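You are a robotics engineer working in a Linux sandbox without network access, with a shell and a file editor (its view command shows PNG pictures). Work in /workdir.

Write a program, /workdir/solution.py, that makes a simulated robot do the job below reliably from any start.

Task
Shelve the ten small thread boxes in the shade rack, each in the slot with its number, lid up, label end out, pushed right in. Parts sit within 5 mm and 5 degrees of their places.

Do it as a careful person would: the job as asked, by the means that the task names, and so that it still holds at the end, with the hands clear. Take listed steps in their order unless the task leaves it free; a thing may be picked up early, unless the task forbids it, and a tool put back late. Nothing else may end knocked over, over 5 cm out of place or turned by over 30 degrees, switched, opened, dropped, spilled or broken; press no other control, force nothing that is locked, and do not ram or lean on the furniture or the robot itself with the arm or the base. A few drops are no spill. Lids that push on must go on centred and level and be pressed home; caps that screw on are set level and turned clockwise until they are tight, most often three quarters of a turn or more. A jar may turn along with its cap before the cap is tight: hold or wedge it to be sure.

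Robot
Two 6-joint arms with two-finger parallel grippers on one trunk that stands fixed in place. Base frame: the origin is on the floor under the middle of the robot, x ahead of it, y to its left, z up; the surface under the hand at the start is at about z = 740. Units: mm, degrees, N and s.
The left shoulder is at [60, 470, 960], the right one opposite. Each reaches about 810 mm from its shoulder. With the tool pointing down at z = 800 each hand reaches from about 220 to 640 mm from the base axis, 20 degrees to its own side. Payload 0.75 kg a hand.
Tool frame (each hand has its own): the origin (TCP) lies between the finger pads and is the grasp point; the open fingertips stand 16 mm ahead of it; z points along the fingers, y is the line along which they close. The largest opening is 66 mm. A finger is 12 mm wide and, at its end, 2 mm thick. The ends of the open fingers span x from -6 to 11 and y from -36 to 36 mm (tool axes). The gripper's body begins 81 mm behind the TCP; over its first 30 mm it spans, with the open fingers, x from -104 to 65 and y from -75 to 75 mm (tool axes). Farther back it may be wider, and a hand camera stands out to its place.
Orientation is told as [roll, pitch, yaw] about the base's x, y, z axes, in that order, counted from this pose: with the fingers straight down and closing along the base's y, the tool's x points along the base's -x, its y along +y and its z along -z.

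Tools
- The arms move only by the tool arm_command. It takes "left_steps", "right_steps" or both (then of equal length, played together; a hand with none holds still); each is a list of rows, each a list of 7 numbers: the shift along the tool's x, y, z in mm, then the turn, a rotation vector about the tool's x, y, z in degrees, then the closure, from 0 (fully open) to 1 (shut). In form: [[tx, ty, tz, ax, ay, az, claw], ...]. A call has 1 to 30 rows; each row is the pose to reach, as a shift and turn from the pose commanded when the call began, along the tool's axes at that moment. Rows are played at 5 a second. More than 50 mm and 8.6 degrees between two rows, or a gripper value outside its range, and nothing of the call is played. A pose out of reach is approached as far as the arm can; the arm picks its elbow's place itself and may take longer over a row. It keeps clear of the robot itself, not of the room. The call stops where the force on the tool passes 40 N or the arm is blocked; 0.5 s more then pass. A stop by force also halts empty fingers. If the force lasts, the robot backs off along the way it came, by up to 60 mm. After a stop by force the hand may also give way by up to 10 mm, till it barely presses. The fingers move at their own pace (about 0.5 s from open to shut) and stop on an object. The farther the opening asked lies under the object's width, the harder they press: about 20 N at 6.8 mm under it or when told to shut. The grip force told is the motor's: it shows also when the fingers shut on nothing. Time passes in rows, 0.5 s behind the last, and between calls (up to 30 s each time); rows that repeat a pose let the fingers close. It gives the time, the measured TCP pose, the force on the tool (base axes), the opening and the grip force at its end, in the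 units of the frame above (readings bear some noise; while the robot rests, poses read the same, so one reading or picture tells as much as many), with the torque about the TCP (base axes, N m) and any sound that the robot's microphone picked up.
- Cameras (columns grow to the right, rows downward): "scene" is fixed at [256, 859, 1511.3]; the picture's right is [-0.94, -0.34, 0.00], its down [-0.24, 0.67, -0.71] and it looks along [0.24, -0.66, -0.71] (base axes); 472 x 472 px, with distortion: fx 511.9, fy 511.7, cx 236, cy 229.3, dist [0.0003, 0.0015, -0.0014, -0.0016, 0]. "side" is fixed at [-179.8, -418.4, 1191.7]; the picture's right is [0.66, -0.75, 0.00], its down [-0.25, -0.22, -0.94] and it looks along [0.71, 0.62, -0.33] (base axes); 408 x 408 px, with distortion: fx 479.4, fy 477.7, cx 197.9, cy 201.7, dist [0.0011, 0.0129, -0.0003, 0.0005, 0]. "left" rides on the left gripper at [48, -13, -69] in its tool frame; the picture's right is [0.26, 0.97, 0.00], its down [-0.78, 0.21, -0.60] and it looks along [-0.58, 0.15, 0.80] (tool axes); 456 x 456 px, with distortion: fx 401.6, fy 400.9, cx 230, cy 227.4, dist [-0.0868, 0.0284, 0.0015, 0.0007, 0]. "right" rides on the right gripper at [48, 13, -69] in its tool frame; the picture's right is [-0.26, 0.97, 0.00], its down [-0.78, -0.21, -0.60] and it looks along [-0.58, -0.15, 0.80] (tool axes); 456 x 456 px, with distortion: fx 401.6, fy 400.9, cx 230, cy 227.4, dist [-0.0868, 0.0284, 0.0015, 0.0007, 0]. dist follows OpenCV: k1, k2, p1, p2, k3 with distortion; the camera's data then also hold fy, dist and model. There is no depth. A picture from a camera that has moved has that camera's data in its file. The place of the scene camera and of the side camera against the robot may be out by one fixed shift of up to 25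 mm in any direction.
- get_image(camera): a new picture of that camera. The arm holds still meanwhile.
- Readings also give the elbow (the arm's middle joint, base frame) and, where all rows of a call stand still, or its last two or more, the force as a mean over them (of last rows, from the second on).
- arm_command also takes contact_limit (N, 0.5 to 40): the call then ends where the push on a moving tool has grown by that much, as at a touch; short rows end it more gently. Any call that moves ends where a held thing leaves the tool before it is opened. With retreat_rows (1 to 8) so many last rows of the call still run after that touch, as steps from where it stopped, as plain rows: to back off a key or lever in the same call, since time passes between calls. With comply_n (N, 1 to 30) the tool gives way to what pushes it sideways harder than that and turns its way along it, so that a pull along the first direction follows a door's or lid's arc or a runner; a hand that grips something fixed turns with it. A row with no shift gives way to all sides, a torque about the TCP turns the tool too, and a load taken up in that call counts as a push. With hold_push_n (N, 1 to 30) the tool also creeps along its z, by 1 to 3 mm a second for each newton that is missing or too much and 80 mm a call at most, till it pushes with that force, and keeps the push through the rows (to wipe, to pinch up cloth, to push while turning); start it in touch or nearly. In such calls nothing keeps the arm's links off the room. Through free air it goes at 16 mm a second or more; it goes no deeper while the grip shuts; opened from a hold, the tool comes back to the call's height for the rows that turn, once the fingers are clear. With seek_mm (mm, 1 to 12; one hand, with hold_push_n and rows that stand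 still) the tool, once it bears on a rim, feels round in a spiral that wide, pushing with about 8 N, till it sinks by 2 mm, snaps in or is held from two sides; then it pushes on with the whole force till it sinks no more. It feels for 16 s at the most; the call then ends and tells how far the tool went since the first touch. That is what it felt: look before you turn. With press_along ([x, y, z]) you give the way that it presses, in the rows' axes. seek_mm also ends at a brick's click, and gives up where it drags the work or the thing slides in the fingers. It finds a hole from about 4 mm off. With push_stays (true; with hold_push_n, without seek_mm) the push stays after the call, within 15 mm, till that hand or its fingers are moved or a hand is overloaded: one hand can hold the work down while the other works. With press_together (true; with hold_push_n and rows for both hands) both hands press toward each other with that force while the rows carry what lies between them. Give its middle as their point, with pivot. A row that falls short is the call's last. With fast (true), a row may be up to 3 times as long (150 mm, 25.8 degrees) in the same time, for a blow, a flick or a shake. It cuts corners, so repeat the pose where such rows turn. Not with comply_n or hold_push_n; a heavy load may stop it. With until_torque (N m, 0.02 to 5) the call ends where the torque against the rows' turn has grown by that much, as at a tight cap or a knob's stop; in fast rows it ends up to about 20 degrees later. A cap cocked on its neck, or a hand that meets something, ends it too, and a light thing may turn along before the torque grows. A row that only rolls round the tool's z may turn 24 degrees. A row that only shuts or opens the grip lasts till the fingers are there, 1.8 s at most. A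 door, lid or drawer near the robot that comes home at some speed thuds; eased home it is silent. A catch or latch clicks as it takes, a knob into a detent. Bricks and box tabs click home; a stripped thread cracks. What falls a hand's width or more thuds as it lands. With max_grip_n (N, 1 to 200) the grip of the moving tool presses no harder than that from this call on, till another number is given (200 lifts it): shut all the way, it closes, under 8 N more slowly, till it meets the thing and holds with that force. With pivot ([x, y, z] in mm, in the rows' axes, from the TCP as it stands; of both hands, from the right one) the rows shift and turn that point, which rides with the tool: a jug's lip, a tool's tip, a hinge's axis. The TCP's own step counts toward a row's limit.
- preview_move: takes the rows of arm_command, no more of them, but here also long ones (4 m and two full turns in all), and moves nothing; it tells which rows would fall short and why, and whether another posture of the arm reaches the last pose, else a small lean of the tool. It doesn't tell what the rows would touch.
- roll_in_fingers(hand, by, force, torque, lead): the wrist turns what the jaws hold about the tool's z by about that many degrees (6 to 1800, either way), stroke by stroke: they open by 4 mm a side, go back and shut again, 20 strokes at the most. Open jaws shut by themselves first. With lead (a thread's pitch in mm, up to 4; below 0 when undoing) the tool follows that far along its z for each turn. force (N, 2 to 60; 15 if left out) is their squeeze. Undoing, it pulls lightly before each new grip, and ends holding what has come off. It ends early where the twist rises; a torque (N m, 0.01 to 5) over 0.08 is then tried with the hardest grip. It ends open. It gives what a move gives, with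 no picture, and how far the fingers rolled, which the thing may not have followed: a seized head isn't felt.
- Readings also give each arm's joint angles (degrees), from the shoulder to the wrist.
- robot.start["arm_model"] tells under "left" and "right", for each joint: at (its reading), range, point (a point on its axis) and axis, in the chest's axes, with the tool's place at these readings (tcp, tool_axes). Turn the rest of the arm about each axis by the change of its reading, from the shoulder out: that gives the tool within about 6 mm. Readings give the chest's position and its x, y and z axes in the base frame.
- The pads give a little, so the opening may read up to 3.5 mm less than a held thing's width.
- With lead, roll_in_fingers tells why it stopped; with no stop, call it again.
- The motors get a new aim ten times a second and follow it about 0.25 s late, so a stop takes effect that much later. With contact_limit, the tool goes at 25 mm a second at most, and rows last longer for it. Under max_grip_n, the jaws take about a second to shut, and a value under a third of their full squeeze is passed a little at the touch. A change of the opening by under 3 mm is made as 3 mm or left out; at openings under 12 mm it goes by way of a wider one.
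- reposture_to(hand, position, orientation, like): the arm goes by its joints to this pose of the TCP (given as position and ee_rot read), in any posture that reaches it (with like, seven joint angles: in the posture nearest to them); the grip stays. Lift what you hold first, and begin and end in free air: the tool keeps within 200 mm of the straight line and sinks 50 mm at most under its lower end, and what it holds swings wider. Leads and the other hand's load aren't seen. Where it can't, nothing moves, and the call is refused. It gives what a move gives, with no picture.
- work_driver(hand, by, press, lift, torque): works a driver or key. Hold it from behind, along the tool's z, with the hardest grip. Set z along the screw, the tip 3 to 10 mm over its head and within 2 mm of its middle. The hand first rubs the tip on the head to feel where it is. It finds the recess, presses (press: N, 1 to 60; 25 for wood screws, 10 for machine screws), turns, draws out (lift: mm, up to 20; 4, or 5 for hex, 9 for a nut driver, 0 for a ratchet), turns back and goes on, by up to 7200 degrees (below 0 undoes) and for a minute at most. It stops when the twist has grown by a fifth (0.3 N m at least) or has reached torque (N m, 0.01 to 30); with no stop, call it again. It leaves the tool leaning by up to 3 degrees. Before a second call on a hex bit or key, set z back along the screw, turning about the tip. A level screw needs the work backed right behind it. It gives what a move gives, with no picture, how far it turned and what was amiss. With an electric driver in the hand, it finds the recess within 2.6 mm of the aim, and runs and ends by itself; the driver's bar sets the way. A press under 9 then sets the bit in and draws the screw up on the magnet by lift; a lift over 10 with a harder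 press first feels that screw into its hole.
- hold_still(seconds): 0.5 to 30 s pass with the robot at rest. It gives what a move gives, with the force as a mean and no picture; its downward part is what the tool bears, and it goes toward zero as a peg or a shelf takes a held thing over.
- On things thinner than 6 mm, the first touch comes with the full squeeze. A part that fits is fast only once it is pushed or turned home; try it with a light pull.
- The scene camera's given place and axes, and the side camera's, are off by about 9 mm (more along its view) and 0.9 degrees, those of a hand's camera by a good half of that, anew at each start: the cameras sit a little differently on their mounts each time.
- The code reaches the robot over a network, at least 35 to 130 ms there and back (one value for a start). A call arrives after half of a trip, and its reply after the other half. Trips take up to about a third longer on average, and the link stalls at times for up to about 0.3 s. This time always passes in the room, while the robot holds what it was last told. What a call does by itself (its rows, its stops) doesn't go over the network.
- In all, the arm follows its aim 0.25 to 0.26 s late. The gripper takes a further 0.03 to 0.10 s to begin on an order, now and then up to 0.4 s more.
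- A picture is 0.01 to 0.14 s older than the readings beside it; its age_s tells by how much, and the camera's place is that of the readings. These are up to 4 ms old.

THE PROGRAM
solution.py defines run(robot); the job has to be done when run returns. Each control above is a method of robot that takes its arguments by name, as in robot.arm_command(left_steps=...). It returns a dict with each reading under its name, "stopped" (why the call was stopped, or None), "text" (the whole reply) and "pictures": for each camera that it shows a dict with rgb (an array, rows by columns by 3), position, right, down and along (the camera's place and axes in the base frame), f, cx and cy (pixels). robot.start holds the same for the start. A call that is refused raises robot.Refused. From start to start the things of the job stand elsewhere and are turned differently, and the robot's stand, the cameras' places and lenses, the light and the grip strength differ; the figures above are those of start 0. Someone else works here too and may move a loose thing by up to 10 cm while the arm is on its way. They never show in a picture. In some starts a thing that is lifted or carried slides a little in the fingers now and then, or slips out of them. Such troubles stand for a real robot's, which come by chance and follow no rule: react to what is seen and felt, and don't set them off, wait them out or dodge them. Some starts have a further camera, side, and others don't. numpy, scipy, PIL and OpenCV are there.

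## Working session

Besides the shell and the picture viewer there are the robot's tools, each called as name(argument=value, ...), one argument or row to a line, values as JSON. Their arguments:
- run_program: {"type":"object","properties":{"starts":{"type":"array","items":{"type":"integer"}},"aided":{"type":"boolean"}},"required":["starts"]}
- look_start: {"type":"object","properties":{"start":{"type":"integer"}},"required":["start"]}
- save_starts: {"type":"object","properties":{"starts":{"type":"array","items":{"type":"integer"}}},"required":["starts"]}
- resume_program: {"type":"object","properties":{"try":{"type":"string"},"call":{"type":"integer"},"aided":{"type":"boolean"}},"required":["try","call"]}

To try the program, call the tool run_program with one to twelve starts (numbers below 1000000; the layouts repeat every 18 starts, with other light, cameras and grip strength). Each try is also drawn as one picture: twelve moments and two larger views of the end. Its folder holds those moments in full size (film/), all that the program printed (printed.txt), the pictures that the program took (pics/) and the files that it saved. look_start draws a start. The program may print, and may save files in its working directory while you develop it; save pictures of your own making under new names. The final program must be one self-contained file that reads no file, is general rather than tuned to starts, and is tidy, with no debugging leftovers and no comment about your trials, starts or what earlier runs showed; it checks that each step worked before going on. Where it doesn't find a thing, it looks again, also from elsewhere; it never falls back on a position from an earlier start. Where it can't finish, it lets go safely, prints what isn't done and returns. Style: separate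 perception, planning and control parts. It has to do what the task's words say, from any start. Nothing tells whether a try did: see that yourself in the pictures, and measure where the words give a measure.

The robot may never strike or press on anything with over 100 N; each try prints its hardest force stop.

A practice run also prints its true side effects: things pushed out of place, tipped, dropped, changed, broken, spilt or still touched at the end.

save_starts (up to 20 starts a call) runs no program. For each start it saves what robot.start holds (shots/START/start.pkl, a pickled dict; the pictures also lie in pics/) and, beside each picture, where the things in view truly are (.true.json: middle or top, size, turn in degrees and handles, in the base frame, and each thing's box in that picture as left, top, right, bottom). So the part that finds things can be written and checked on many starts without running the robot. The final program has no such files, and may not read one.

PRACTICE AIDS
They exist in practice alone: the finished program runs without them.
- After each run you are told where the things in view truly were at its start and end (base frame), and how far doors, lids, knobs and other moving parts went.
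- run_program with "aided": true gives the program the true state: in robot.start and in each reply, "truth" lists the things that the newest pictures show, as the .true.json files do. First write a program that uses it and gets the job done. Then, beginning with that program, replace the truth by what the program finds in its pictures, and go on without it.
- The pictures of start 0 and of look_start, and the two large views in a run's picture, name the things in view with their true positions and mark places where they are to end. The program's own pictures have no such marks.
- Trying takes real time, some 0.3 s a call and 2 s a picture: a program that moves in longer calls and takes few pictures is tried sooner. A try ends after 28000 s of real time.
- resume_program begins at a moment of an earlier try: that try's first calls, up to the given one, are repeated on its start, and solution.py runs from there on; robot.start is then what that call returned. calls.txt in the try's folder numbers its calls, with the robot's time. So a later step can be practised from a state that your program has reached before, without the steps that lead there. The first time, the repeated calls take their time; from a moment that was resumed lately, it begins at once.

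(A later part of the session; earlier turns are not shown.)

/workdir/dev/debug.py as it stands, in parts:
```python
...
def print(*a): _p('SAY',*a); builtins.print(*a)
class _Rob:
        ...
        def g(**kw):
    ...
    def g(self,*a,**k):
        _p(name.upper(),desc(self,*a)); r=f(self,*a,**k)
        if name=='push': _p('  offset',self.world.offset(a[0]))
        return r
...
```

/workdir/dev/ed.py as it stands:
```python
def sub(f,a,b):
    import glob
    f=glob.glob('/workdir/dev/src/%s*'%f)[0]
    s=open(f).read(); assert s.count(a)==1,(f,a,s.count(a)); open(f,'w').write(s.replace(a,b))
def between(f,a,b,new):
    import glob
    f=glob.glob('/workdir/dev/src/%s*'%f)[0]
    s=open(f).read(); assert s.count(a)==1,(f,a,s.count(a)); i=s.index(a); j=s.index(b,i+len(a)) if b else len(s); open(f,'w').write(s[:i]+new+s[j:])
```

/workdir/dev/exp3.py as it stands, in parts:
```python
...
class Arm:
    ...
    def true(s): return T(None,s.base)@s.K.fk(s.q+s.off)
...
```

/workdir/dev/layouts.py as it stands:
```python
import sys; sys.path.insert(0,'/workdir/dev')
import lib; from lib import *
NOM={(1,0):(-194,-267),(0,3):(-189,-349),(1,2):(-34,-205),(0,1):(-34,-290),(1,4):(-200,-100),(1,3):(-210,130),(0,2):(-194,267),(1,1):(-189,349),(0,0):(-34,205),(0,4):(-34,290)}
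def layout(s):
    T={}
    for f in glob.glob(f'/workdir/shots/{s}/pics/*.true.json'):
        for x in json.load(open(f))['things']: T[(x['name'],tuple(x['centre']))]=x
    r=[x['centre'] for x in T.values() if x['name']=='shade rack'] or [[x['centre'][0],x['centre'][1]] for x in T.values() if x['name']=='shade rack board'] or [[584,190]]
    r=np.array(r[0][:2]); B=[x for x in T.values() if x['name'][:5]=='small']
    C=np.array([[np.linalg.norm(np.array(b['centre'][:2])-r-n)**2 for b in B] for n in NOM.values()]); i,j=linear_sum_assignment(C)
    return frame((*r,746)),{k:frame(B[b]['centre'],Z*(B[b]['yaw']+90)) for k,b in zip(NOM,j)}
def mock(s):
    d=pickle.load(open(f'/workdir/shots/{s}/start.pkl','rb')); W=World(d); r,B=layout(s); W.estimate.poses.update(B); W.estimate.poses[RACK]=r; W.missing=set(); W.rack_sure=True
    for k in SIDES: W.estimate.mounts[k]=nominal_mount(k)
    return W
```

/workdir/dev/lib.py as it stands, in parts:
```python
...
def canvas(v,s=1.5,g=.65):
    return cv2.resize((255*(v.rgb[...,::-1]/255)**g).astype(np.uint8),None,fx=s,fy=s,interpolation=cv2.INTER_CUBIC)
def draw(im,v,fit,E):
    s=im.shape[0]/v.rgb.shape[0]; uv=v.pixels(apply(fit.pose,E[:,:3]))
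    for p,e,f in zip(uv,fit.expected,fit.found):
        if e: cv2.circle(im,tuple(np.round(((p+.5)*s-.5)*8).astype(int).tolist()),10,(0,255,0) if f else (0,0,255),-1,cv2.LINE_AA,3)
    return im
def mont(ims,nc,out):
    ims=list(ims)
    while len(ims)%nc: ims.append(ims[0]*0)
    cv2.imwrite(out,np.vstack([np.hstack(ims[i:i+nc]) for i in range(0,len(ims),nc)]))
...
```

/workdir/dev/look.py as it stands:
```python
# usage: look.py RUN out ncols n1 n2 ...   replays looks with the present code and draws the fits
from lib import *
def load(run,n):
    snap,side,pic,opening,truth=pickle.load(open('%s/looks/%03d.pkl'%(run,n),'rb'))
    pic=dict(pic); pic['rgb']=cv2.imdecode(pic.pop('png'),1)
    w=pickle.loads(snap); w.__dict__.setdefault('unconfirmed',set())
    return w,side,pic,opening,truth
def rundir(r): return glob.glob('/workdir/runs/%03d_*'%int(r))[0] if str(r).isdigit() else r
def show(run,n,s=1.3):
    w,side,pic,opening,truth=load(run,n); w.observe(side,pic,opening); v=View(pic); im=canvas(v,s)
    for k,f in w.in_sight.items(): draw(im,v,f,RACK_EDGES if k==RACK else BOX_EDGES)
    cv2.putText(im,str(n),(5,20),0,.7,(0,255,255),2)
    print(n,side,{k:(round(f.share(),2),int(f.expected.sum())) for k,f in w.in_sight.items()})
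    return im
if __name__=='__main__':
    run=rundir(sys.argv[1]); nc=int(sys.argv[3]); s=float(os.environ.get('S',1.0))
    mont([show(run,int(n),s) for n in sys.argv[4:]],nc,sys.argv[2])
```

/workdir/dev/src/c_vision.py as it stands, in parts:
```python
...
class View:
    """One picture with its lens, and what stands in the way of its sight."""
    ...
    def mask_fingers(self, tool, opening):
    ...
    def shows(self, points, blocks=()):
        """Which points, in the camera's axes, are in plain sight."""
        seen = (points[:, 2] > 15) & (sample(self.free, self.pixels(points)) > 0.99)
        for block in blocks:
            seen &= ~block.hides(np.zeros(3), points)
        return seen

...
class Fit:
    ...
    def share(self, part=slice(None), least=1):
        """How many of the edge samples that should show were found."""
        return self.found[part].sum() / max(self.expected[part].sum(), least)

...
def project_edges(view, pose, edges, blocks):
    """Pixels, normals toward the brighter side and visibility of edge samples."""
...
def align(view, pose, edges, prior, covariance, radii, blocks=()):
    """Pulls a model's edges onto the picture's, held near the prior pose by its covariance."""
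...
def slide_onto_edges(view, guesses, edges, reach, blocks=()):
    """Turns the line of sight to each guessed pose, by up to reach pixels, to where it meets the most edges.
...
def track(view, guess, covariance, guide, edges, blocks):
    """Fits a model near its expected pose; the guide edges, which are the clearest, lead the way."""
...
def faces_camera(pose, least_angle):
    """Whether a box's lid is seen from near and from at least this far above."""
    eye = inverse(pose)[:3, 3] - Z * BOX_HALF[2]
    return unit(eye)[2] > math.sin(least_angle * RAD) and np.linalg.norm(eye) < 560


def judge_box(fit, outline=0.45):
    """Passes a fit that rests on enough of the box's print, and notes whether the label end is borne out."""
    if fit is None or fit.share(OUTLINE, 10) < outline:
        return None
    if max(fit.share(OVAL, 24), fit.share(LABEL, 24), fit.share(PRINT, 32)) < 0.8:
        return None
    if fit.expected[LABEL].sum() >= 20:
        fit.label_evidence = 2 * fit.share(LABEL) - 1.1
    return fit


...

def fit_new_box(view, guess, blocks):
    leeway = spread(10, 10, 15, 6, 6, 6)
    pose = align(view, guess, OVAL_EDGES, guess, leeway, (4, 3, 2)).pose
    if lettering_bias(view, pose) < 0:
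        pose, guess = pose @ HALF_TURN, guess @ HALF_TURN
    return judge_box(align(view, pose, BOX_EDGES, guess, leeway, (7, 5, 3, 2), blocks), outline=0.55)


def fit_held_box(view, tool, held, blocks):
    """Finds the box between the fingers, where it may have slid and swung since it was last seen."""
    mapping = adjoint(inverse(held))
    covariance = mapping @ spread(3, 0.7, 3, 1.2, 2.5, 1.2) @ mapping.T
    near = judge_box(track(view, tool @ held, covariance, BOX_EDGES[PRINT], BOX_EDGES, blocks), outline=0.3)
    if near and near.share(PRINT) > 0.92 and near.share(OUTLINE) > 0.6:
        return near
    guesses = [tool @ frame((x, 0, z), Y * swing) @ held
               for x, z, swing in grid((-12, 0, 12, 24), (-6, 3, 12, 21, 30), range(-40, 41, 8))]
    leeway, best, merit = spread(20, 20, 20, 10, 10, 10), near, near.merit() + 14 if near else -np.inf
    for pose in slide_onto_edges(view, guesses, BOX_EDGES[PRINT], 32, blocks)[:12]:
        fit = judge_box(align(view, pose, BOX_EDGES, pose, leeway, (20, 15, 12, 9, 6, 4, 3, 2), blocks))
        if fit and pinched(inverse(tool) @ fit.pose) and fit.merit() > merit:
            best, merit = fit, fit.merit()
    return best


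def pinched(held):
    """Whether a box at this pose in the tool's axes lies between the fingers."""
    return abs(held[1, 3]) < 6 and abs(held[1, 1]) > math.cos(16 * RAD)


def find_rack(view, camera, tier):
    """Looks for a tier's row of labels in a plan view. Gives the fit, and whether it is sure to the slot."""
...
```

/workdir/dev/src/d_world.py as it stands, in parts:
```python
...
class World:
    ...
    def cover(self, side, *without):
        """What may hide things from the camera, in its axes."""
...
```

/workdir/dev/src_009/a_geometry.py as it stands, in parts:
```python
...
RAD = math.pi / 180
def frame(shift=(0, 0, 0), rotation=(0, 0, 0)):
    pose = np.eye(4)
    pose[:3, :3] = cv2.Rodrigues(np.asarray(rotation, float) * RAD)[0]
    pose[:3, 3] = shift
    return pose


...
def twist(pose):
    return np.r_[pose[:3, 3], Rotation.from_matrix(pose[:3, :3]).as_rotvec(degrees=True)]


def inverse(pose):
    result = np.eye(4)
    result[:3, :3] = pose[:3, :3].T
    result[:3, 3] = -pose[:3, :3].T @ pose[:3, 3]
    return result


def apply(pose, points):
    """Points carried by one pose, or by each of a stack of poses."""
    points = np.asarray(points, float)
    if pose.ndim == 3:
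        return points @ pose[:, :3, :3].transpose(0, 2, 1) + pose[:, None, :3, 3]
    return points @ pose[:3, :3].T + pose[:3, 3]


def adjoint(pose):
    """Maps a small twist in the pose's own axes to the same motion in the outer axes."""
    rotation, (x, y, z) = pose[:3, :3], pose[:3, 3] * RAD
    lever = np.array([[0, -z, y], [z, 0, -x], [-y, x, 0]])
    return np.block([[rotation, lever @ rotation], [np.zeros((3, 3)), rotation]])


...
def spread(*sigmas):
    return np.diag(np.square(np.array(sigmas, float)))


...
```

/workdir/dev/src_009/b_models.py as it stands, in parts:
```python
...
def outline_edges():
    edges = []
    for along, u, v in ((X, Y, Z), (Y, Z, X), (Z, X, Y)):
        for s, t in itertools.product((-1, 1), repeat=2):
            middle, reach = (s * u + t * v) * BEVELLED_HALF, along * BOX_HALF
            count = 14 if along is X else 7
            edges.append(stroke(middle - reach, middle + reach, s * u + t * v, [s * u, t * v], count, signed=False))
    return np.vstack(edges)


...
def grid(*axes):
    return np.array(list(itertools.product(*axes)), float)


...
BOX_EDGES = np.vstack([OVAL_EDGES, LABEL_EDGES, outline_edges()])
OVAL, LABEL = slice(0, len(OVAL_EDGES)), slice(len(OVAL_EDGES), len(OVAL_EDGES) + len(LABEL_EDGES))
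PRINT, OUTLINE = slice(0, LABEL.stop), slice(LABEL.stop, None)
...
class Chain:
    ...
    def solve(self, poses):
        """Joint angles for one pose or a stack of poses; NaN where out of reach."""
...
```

View /workdir/v/a.png

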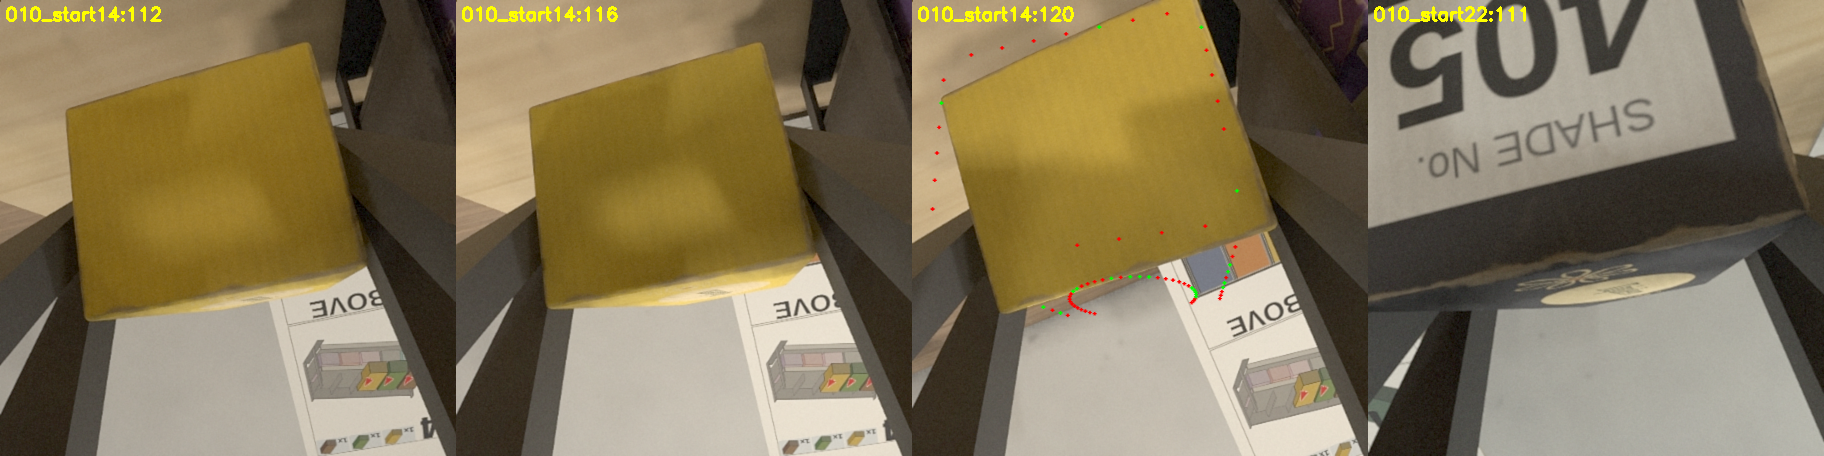

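```bash
cd /workdir/dev; cp -r src src_010; cat > e5.py <<'E'
from ed import *
between('c','def judge_box','def fit_new_box','''def judge_box(fit, outline=0.45, bare=False):
    """Passes a fit that rests on enough of the box's print or, if bare, on nearly all that should show of the box.

    Notes whether the label end is borne out.
    """
    if fit is None or fit.share(OUTLINE, 10) < outline:
        return None
    printed = max(fit.share(OVAL, 24), fit.share(LABEL, 24), fit.share(PRINT, 32)) >= 0.8
    if not (printed or bare and fit.share(least=26) >= 0.8):
        return None
    if fit.expected[LABEL].sum() >= 20:
        fit.label_evidence = 2 * fit.share(LABEL) - 1.1
    return fit


def track_box(view, guess, covariance, blocks, bare=False):
    fit = judge_box(track(view, guess, covariance, BOX_EDGES[PRINT], BOX_EDGES, blocks), bare=bare)
    if fit is None and bare:
        return judge_box(track(view, guess, covariance, BOX_EDGES, BOX_EDGES, blocks), bare=True)
    return fit


''')
between('c','def fit_held_box','def pinched','''def fit_held_box(view, tool, held, blocks):
    """Finds the box between the fingers, where it may have slid and swung since it was last seen."""
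    mapping = adjoint(inverse(held))
    covariance = mapping @ spread(3, 0.7, 3, 1.2, 2.5, 1.2) @ mapping.T
    bare = project_edges(view, tool @ held, BOX_EDGES[PRINT], blocks)[2].sum() < 45
    guide = BOX_EDGES if bare else BOX_EDGES[PRINT]
    near = judge_box(track(view, tool @ held, covariance, guide, BOX_EDGES, blocks), 0.3, bare)
    if near and near.share() > 0.85:
        return near
    shifts = grid((-12, 0, 12, 24), (-6, 3, 12, 21, 30), range(-40, 41, 8))
    guesses = [tool @ frame((x, 0, z), Y * swing) @ held for x, z, swing in shifts]
    guesses = slide_onto_edges(view, guesses, guide, 32, blocks)[:12]
    if bare:
        guesses += [tool @ frame(rotation=turn) @ held for turn in grid((-8, 0, 8), (-6, 0, 6), (-8, 0, 8))]
    leeway, best, merit = spread(20, 20, 20, 10, 10, 10), near, near.merit() + 14 if near else -np.inf
    for pose in guesses:
        fit = judge_box(align(view, pose, BOX_EDGES, pose, leeway, (20, 15, 12, 9, 6, 4, 3, 2), blocks), bare=bare)
        if fit and pinched(inverse(tool) @ fit.pose) and fit.merit() > merit:
            best, merit = fit, fit.merit()
    return best


''')
sub('c','''    return abs(held[1, 3]) < 6 and abs(held[1, 1]) > math.cos(16 * RAD)''','''    return abs(held[1, 3]) < 6 and np.abs(held[1, 1:3]).max() > math.cos(16 * RAD)''')
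E
python e5.py; cat > held.py <<'E'
# held.py out ncols RUNDIR:n ...   draws the held-box fit
from look import *
ims=[]
for a in sys.argv[3:]:
    r,n=a.split(':'); run='/workdir/runs/'+r; w,side,pic,opening,truth=load(run,int(n))
    v=View(pic); joints=w.estimate.chains[side].solve(v.told@inverse(w.told_mounts[side])); w.last_joints[side]=joints
    mount=w.estimate.mounts[side]; v.mask_fingers(inverse(mount),opening); im=canvas(v,.8)
    if w.load:
        held=w.load.pose; bl=w.cover(side,w.load.slot); g=fit_held_box(v,inverse(mount),held,bl)
        if g: draw(im,v,g,BOX_EDGES); print(a,[(int(g.found[p].sum()),int(g.expected[p].sum())) for p in (OVAL,LABEL,OUTLINE)],twist(inverse(held)@mount@g.pose))
        else: print(a,'none',project_edges(v,inverse(mount)@held,BOX_EDGES,bl)[2].sum())
    cv2.putText(im,a,(5,20),0,.6,(0,255,255),2); ims.append(im)
mont(ims,int(sys.argv[2]),sys.argv[1])
E
python held.py ../v/a.png 4 010_start14:112 010_start14:116 010_start14:120 010_start22:111 009_start10:78 009_start11:45 010_start14:124 009_start4:95
```

```text
010_start14:112 none 18
010_start14:116 none 20
010_start14:120 none 73
010_start22:111 none 22
009_start10:78 [(0, 0), (28, 28), (8, 18)] [-0.33  0.47 -3.18 -0.19  1.66  0.89]
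009_start11:45 [(0, 0), (33, 33), (7, 15)] [ 0.11  0.2  -0.52  0.01  0.49  0.19]
010_start14:124 [(24, 24), (0, 0), (29, 31)] [-0.58  0.49 -0.65  0.11  0.17 -0.74]
009_start4:95 [(30, 30), (13, 13), (11, 12)] [ 1.55 -0.21 -0.35 -0.27 -0.43 -0.27]
```

View /workdir/v/a.png

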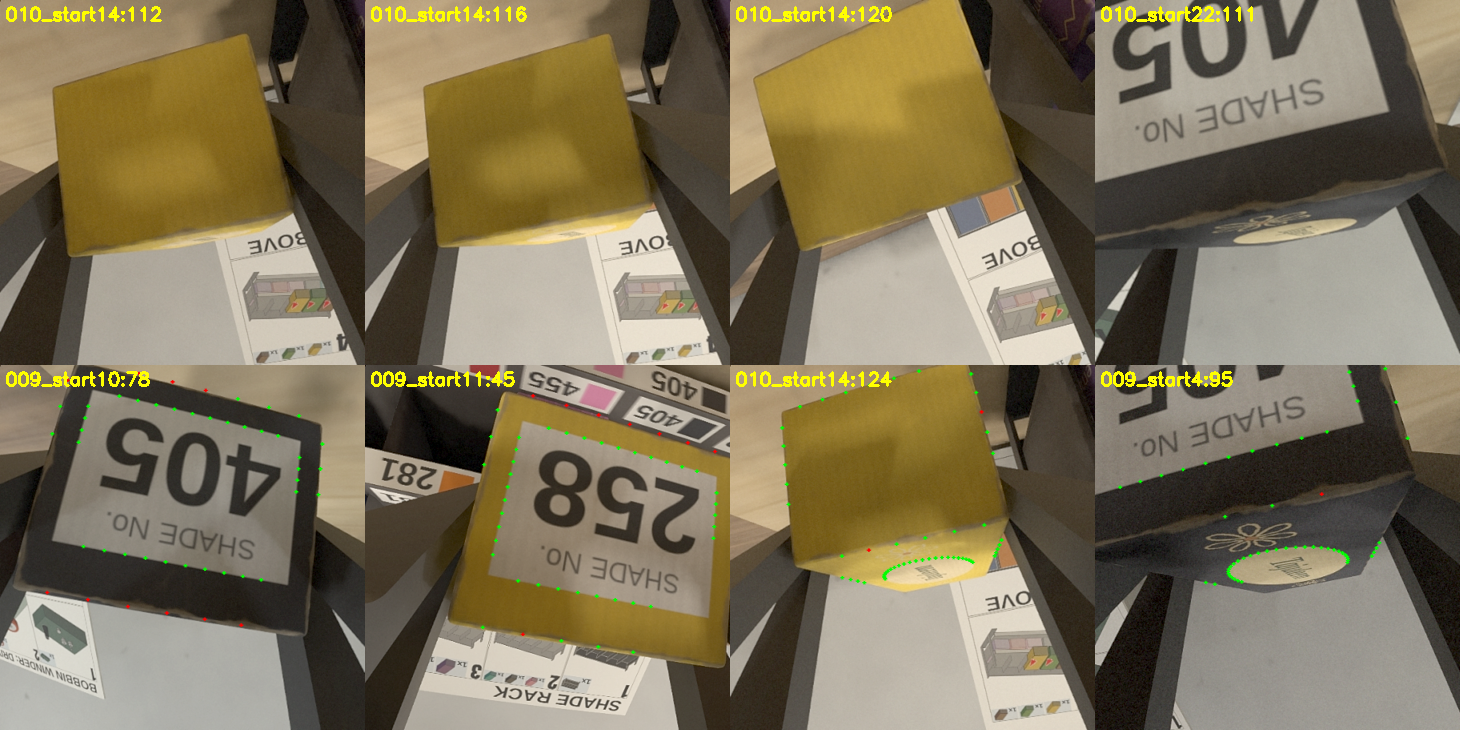

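```bash
cd /workdir/dev; cat > e6.py <<'E'
from ed import *
sub('b',"count = 14 if along is X else 7","count = 14 if along is X else 9")
sub('c',"bare and fit.share(least=26) >= 0.8","bare and fit.share(least=24) >= 0.8")
sub('c',"    bare = project_edges(view, tool @ held, BOX_EDGES[PRINT], blocks)[2].sum() < 45\n","    bare = not faces_camera(tool @ held, 14)\n")
E
python e6.py; python held.py ../v/a.png 4 010_start14:112 010_start14:116 010_start14:120 010_start22:111 009_start10:78 009_start11:45 010_start14:124 009_start4:95
```

```text
010_start14:112 [(0, 0), (0, 0), (24, 24)] [ 0.39 -0.21 -2.49 -0.14 -1.18  0.11]
010_start14:116 [(0, 0), (0, 0), (24, 24)] [-2.48 -0.67  1.73 -0.29 -0.92  0.82]
010_start14:120 [(0, 0), (0, 0), (26, 26)] [  0.33  -1.78  -9.39   4.91 -13.87   3.75]
010_start22:111 [(0, 0), (16, 16), (7, 8)] [ 0.82 -0.21 -1.05 -0.3  -0.43 -0.37]
009_start10:78 [(0, 0), (28, 28), (12, 24)] [-0.34  0.42 -3.07 -0.19  1.55  0.83]
009_start11:45 [(0, 0), (33, 33), (10, 20)] [ 0.07  0.14 -0.35 -0.01  0.34  0.13]
010_start14:124 [(24, 24), (0, 0), (34, 36)] [-0.46  0.4  -0.53  0.1   0.34 -0.64]
009_start4:95 [(30, 30), (13, 13), (10, 13)] [ 1.53 -0.21 -0.35 -0.27 -0.42 -0.26]
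```

```bash
cd /workdir/dev; python - <<'E'
import json,glob
t=json.load(open(glob.glob('/workdir/shots/14/**/*scene*.true.json',recursive=True)[0]))
t=t if isinstance(t,list) else t.get('things',t)
for x in t: print(str(x)[:260])
E
cat t9.py; ls ../runs/010_start19/film
```

```text
{'name': 'small thread box', 'centre': [390.0, -77.0, 767.0], 'size': [50.0, 120.0, 42.0], 'yaw': -90.0, 'tilt': 0, 'foot_top_z': [746.0, 788.0], 'box': [249, 206, 294, 235]}
{'name': 'small thread box', 'centre': [395.0, 539.0, 767.0], 'size': [50.0, 120.0, 42.0], 'yaw': -89.0, 'tilt': 0, 'foot_top_z': [746.0, 788.0], 'box': [128, 328, 187, 371]}
{'name': 'small thread box', 'centre': [581.0, -12.0, 767.0], 'size': [50.0, 120.0, 42.0], 'yaw': 90.0, 'tilt': 0, 'foot_top_z': [746.0, 788.0], 'box': [204, 206, 225, 230]}
{'name': 'small thread box', 'centre': [373.0, 270.0, 767.0], 'size': [50.0, 120.0, 42.0], 'yaw': 59.0, 'tilt': 0, 'foot_top_z': [746.0, 788.0], 'box': [202, 265, 244, 308]}
{'name': 'small thread box', 'centre': [365.0, 111.0, 767.0], 'size': [50.0, 120.0, 42.0], 'yaw': 7.0, 'tilt': 0, 'foot_top_z': [746.0, 788.0], 'box': [237, 236, 268, 275]}
{'name': 'small thread box', 'centre': [550.0, 395.0, 767.0], 'size': [50.0, 120.0, 42.0], 'yaw': 89.0, 'tilt': 0, 'foot_top_z': [746.0, 788.0], 'box': [109, 275, 162, 313]}
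{'name': 'small thread box', 'centre': [550.0, -100.0, 767.0], 'size': [50.0, 120.0, 42.0], 'yaw': -89.0, 'tilt': 0, 'foot_top_z': [746.0, 788.0], 'box': [205, 191, 248, 219]}
{'name': 'small thread box', 'centre': [390.0, 457.0, 767.0], 'size': [50.0, 120.0, 42.0], 'yaw': -90.0, 'tilt': 0, 'foot_top_z': [746.0, 788.0], 'box': [150, 307, 207, 350]}
{'name': 'small thread box', 'centre': [355.0, -170.0, 767.0], 'size': [50.0, 120.0, 42.0], 'yaw': 77.0, 'tilt': 0, 'foot_top_z': [746.0, 788.0], 'box': [273, 194, 305, 224]}
{'name': 'small thread box', 'centre': [550.0, 480.0, 767.0], 'size': [50.0, 120.0, 42.0], 'yaw': -89.0, 'tilt': 0, 'foot_top_z': [746.0, 788.0], 'box': [87, 294, 143, 334]}
{'name': 'shade rack', 'centre': [584.0, 190.0, 821.0], 'size': [289.0, 148.0, 150.0], 'yaw': -90.0, 'tilt': 0, 'foot_top_z': [746.0, 896.0], 'box': [109, 179, 216, 292]}
{'name': 'shade rack board', 'centre': [585.0, 190.0, 743.0], 'size': [770.0, 600.0, 6.0], 'yaw': -90.0, 'tilt': 0, 'foot_top_z': [740.0, 746.0], 'box': [-10, 177, 305, 385]}
import sys; sys.path.insert(0,'dev')
from layouts import *
import time
for s in map(int,sys.argv[1:]):
    W=mock(s); P=Planner(W); t=time.time(); o=[]; at={k:P.park_pose(k) for k in SIDES}
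    def go(side,g,load=None):
        r=P.route(side,at[side],g,load); at[side]=g
        if r is None: o.append('NOROUTE'); return
        z=max(W.estimate.tool(side,q)[2,3] for q in r[::4])
        if load is not None and z>max(g[2,3],850)+15: o.append('high%d'%z)
    for it in range(30):
        todo=[k for k in SLOTS if not W.seated(k)]
        if not todo: break
        j=P.next_job(todo)
        if j is None: o.append('STUCK %s'%[(k,twist(W.pose(k))[[0,1,5]].round()) for k in todo]); break
        u=GRASP_TABLE[j.grasp]; o.append('%s%d%d%s:%.0f(%d,%d,%d,%d%s)'%(j.side[0],*j.slot,'' if j.stage is None else 'R',j.cost,*u[:4],'n' if j.opening<60 else ''))
        other=SIDES[j.side=='left']; go(other,P.park_pose(other))
        b=W.pose(j.slot); G=GRASPS[j.grasp]; go(j.side,b@HOVERS[j.grasp]); at[j.side]=raised(b@G,CARRY_LIFT); G=HOLDS[j.grasp]; W.load=Load(j.side,j.slot,inverse(G))
        if j.stage is None:
            go(j.side,P.entry(j.slot)@G,inverse(G)); W.load=None; W.estimate.poses[j.slot]=W.rack@slot_pose(j.slot)
            l=P.push_lean(j.slot,P.release_depth(j.slot,G)-136)
            if l is None: o.append('NOPUSH'); l=(36,0)
            elif l!=(36,0): o[-1]+='p%d/%d'%l
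            at[j.side]=raised(P.push_pose(j.slot,-95,l),25)
        else:
            go(j.side,raised(j.stage@G,CARRY_LIFT),inverse(G)); W.load=None; W.estimate.poses[j.slot]=j.stage; at[j.side]=j.stage@HOLD_HOVERS[j.grasp]
    o=[x for x in o if x[0] not in 'lr' or float(x.split(':')[1].split('(')[0])>22 or x[-1].isalpha()]; print(s,it,W.rack[:2,3],'%.0fs'%(time.time()-t),*o,flush=True)
00_0s.png
01_27s.png
02_56s.png
03_93s.png
04_126s.png
05_160s.png
06_208s.png
07_261s.png
08_326s.png
09_454s.png
10_567s.png
11_672s.png
```

View /workdir/runs/010_start19/film.png

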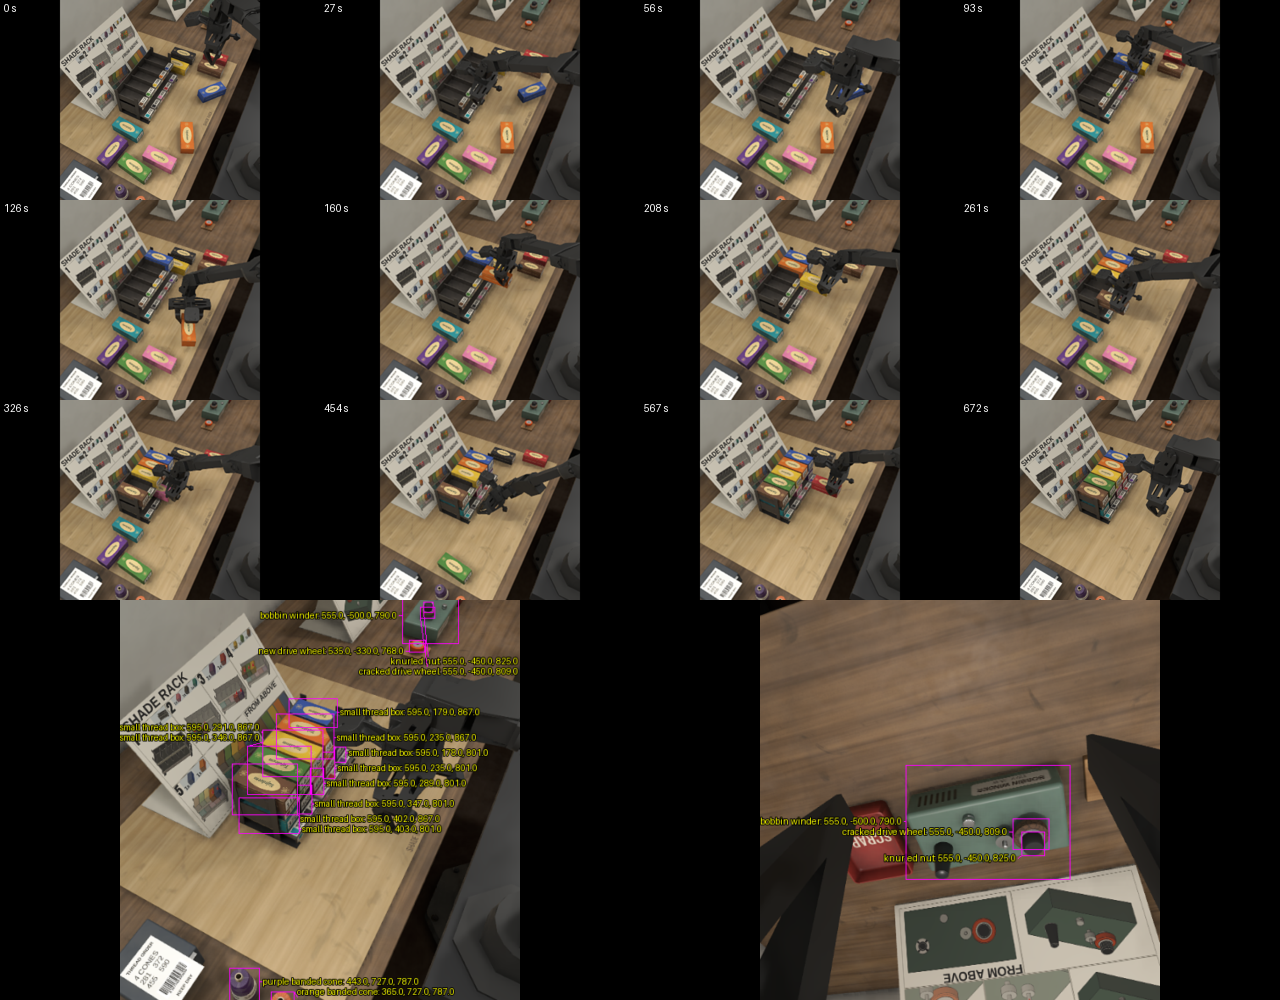

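```bash
cd /workdir/dev; python - <<'E'
from look import *
best=[]
for run in sorted(glob.glob('/workdir/runs/010*'))[:8]:
    for f in sorted(glob.glob(run+'/looks/*.pkl'))[2:]:
        n=int(f[-7:-4]); w,side,pic,opening,truth=load(run,n)
        if w.rack is None or w.load: continue
        v=View(pic); P=apply(inverse(v.told)@w.rack,grid((150,),(-150,0,150),(200,250)))
        s=v.shows(P).sum()
        best.append((s,-np.linalg.norm(P,axis=1).mean(),run,n))
best.sort(reverse=True); print(best[:4])
ims=[]
for s,d,run,n in best[:2]:
    v=View(load(run,n)[2]); ims.append(cv2.rotate(canvas(v,1.9,.8),cv2.ROTATE_180))
mont(ims,2,'../v/a.png')
E
```

```text
[(np.int64(6), np.float64(-370.017861756166), '/workdir/runs/010_start16', 43), (np.int64(6), np.float64(-378.4561752004161), '/workdir/runs/010_start15', 22), (np.int64(6), np.float64(-379.0748481816814), '/workdir/runs/010_start19', 32), (np.int64(6), np.float64(-380.9845496954867), '/workdir/runs/010_start16', 27)]
```

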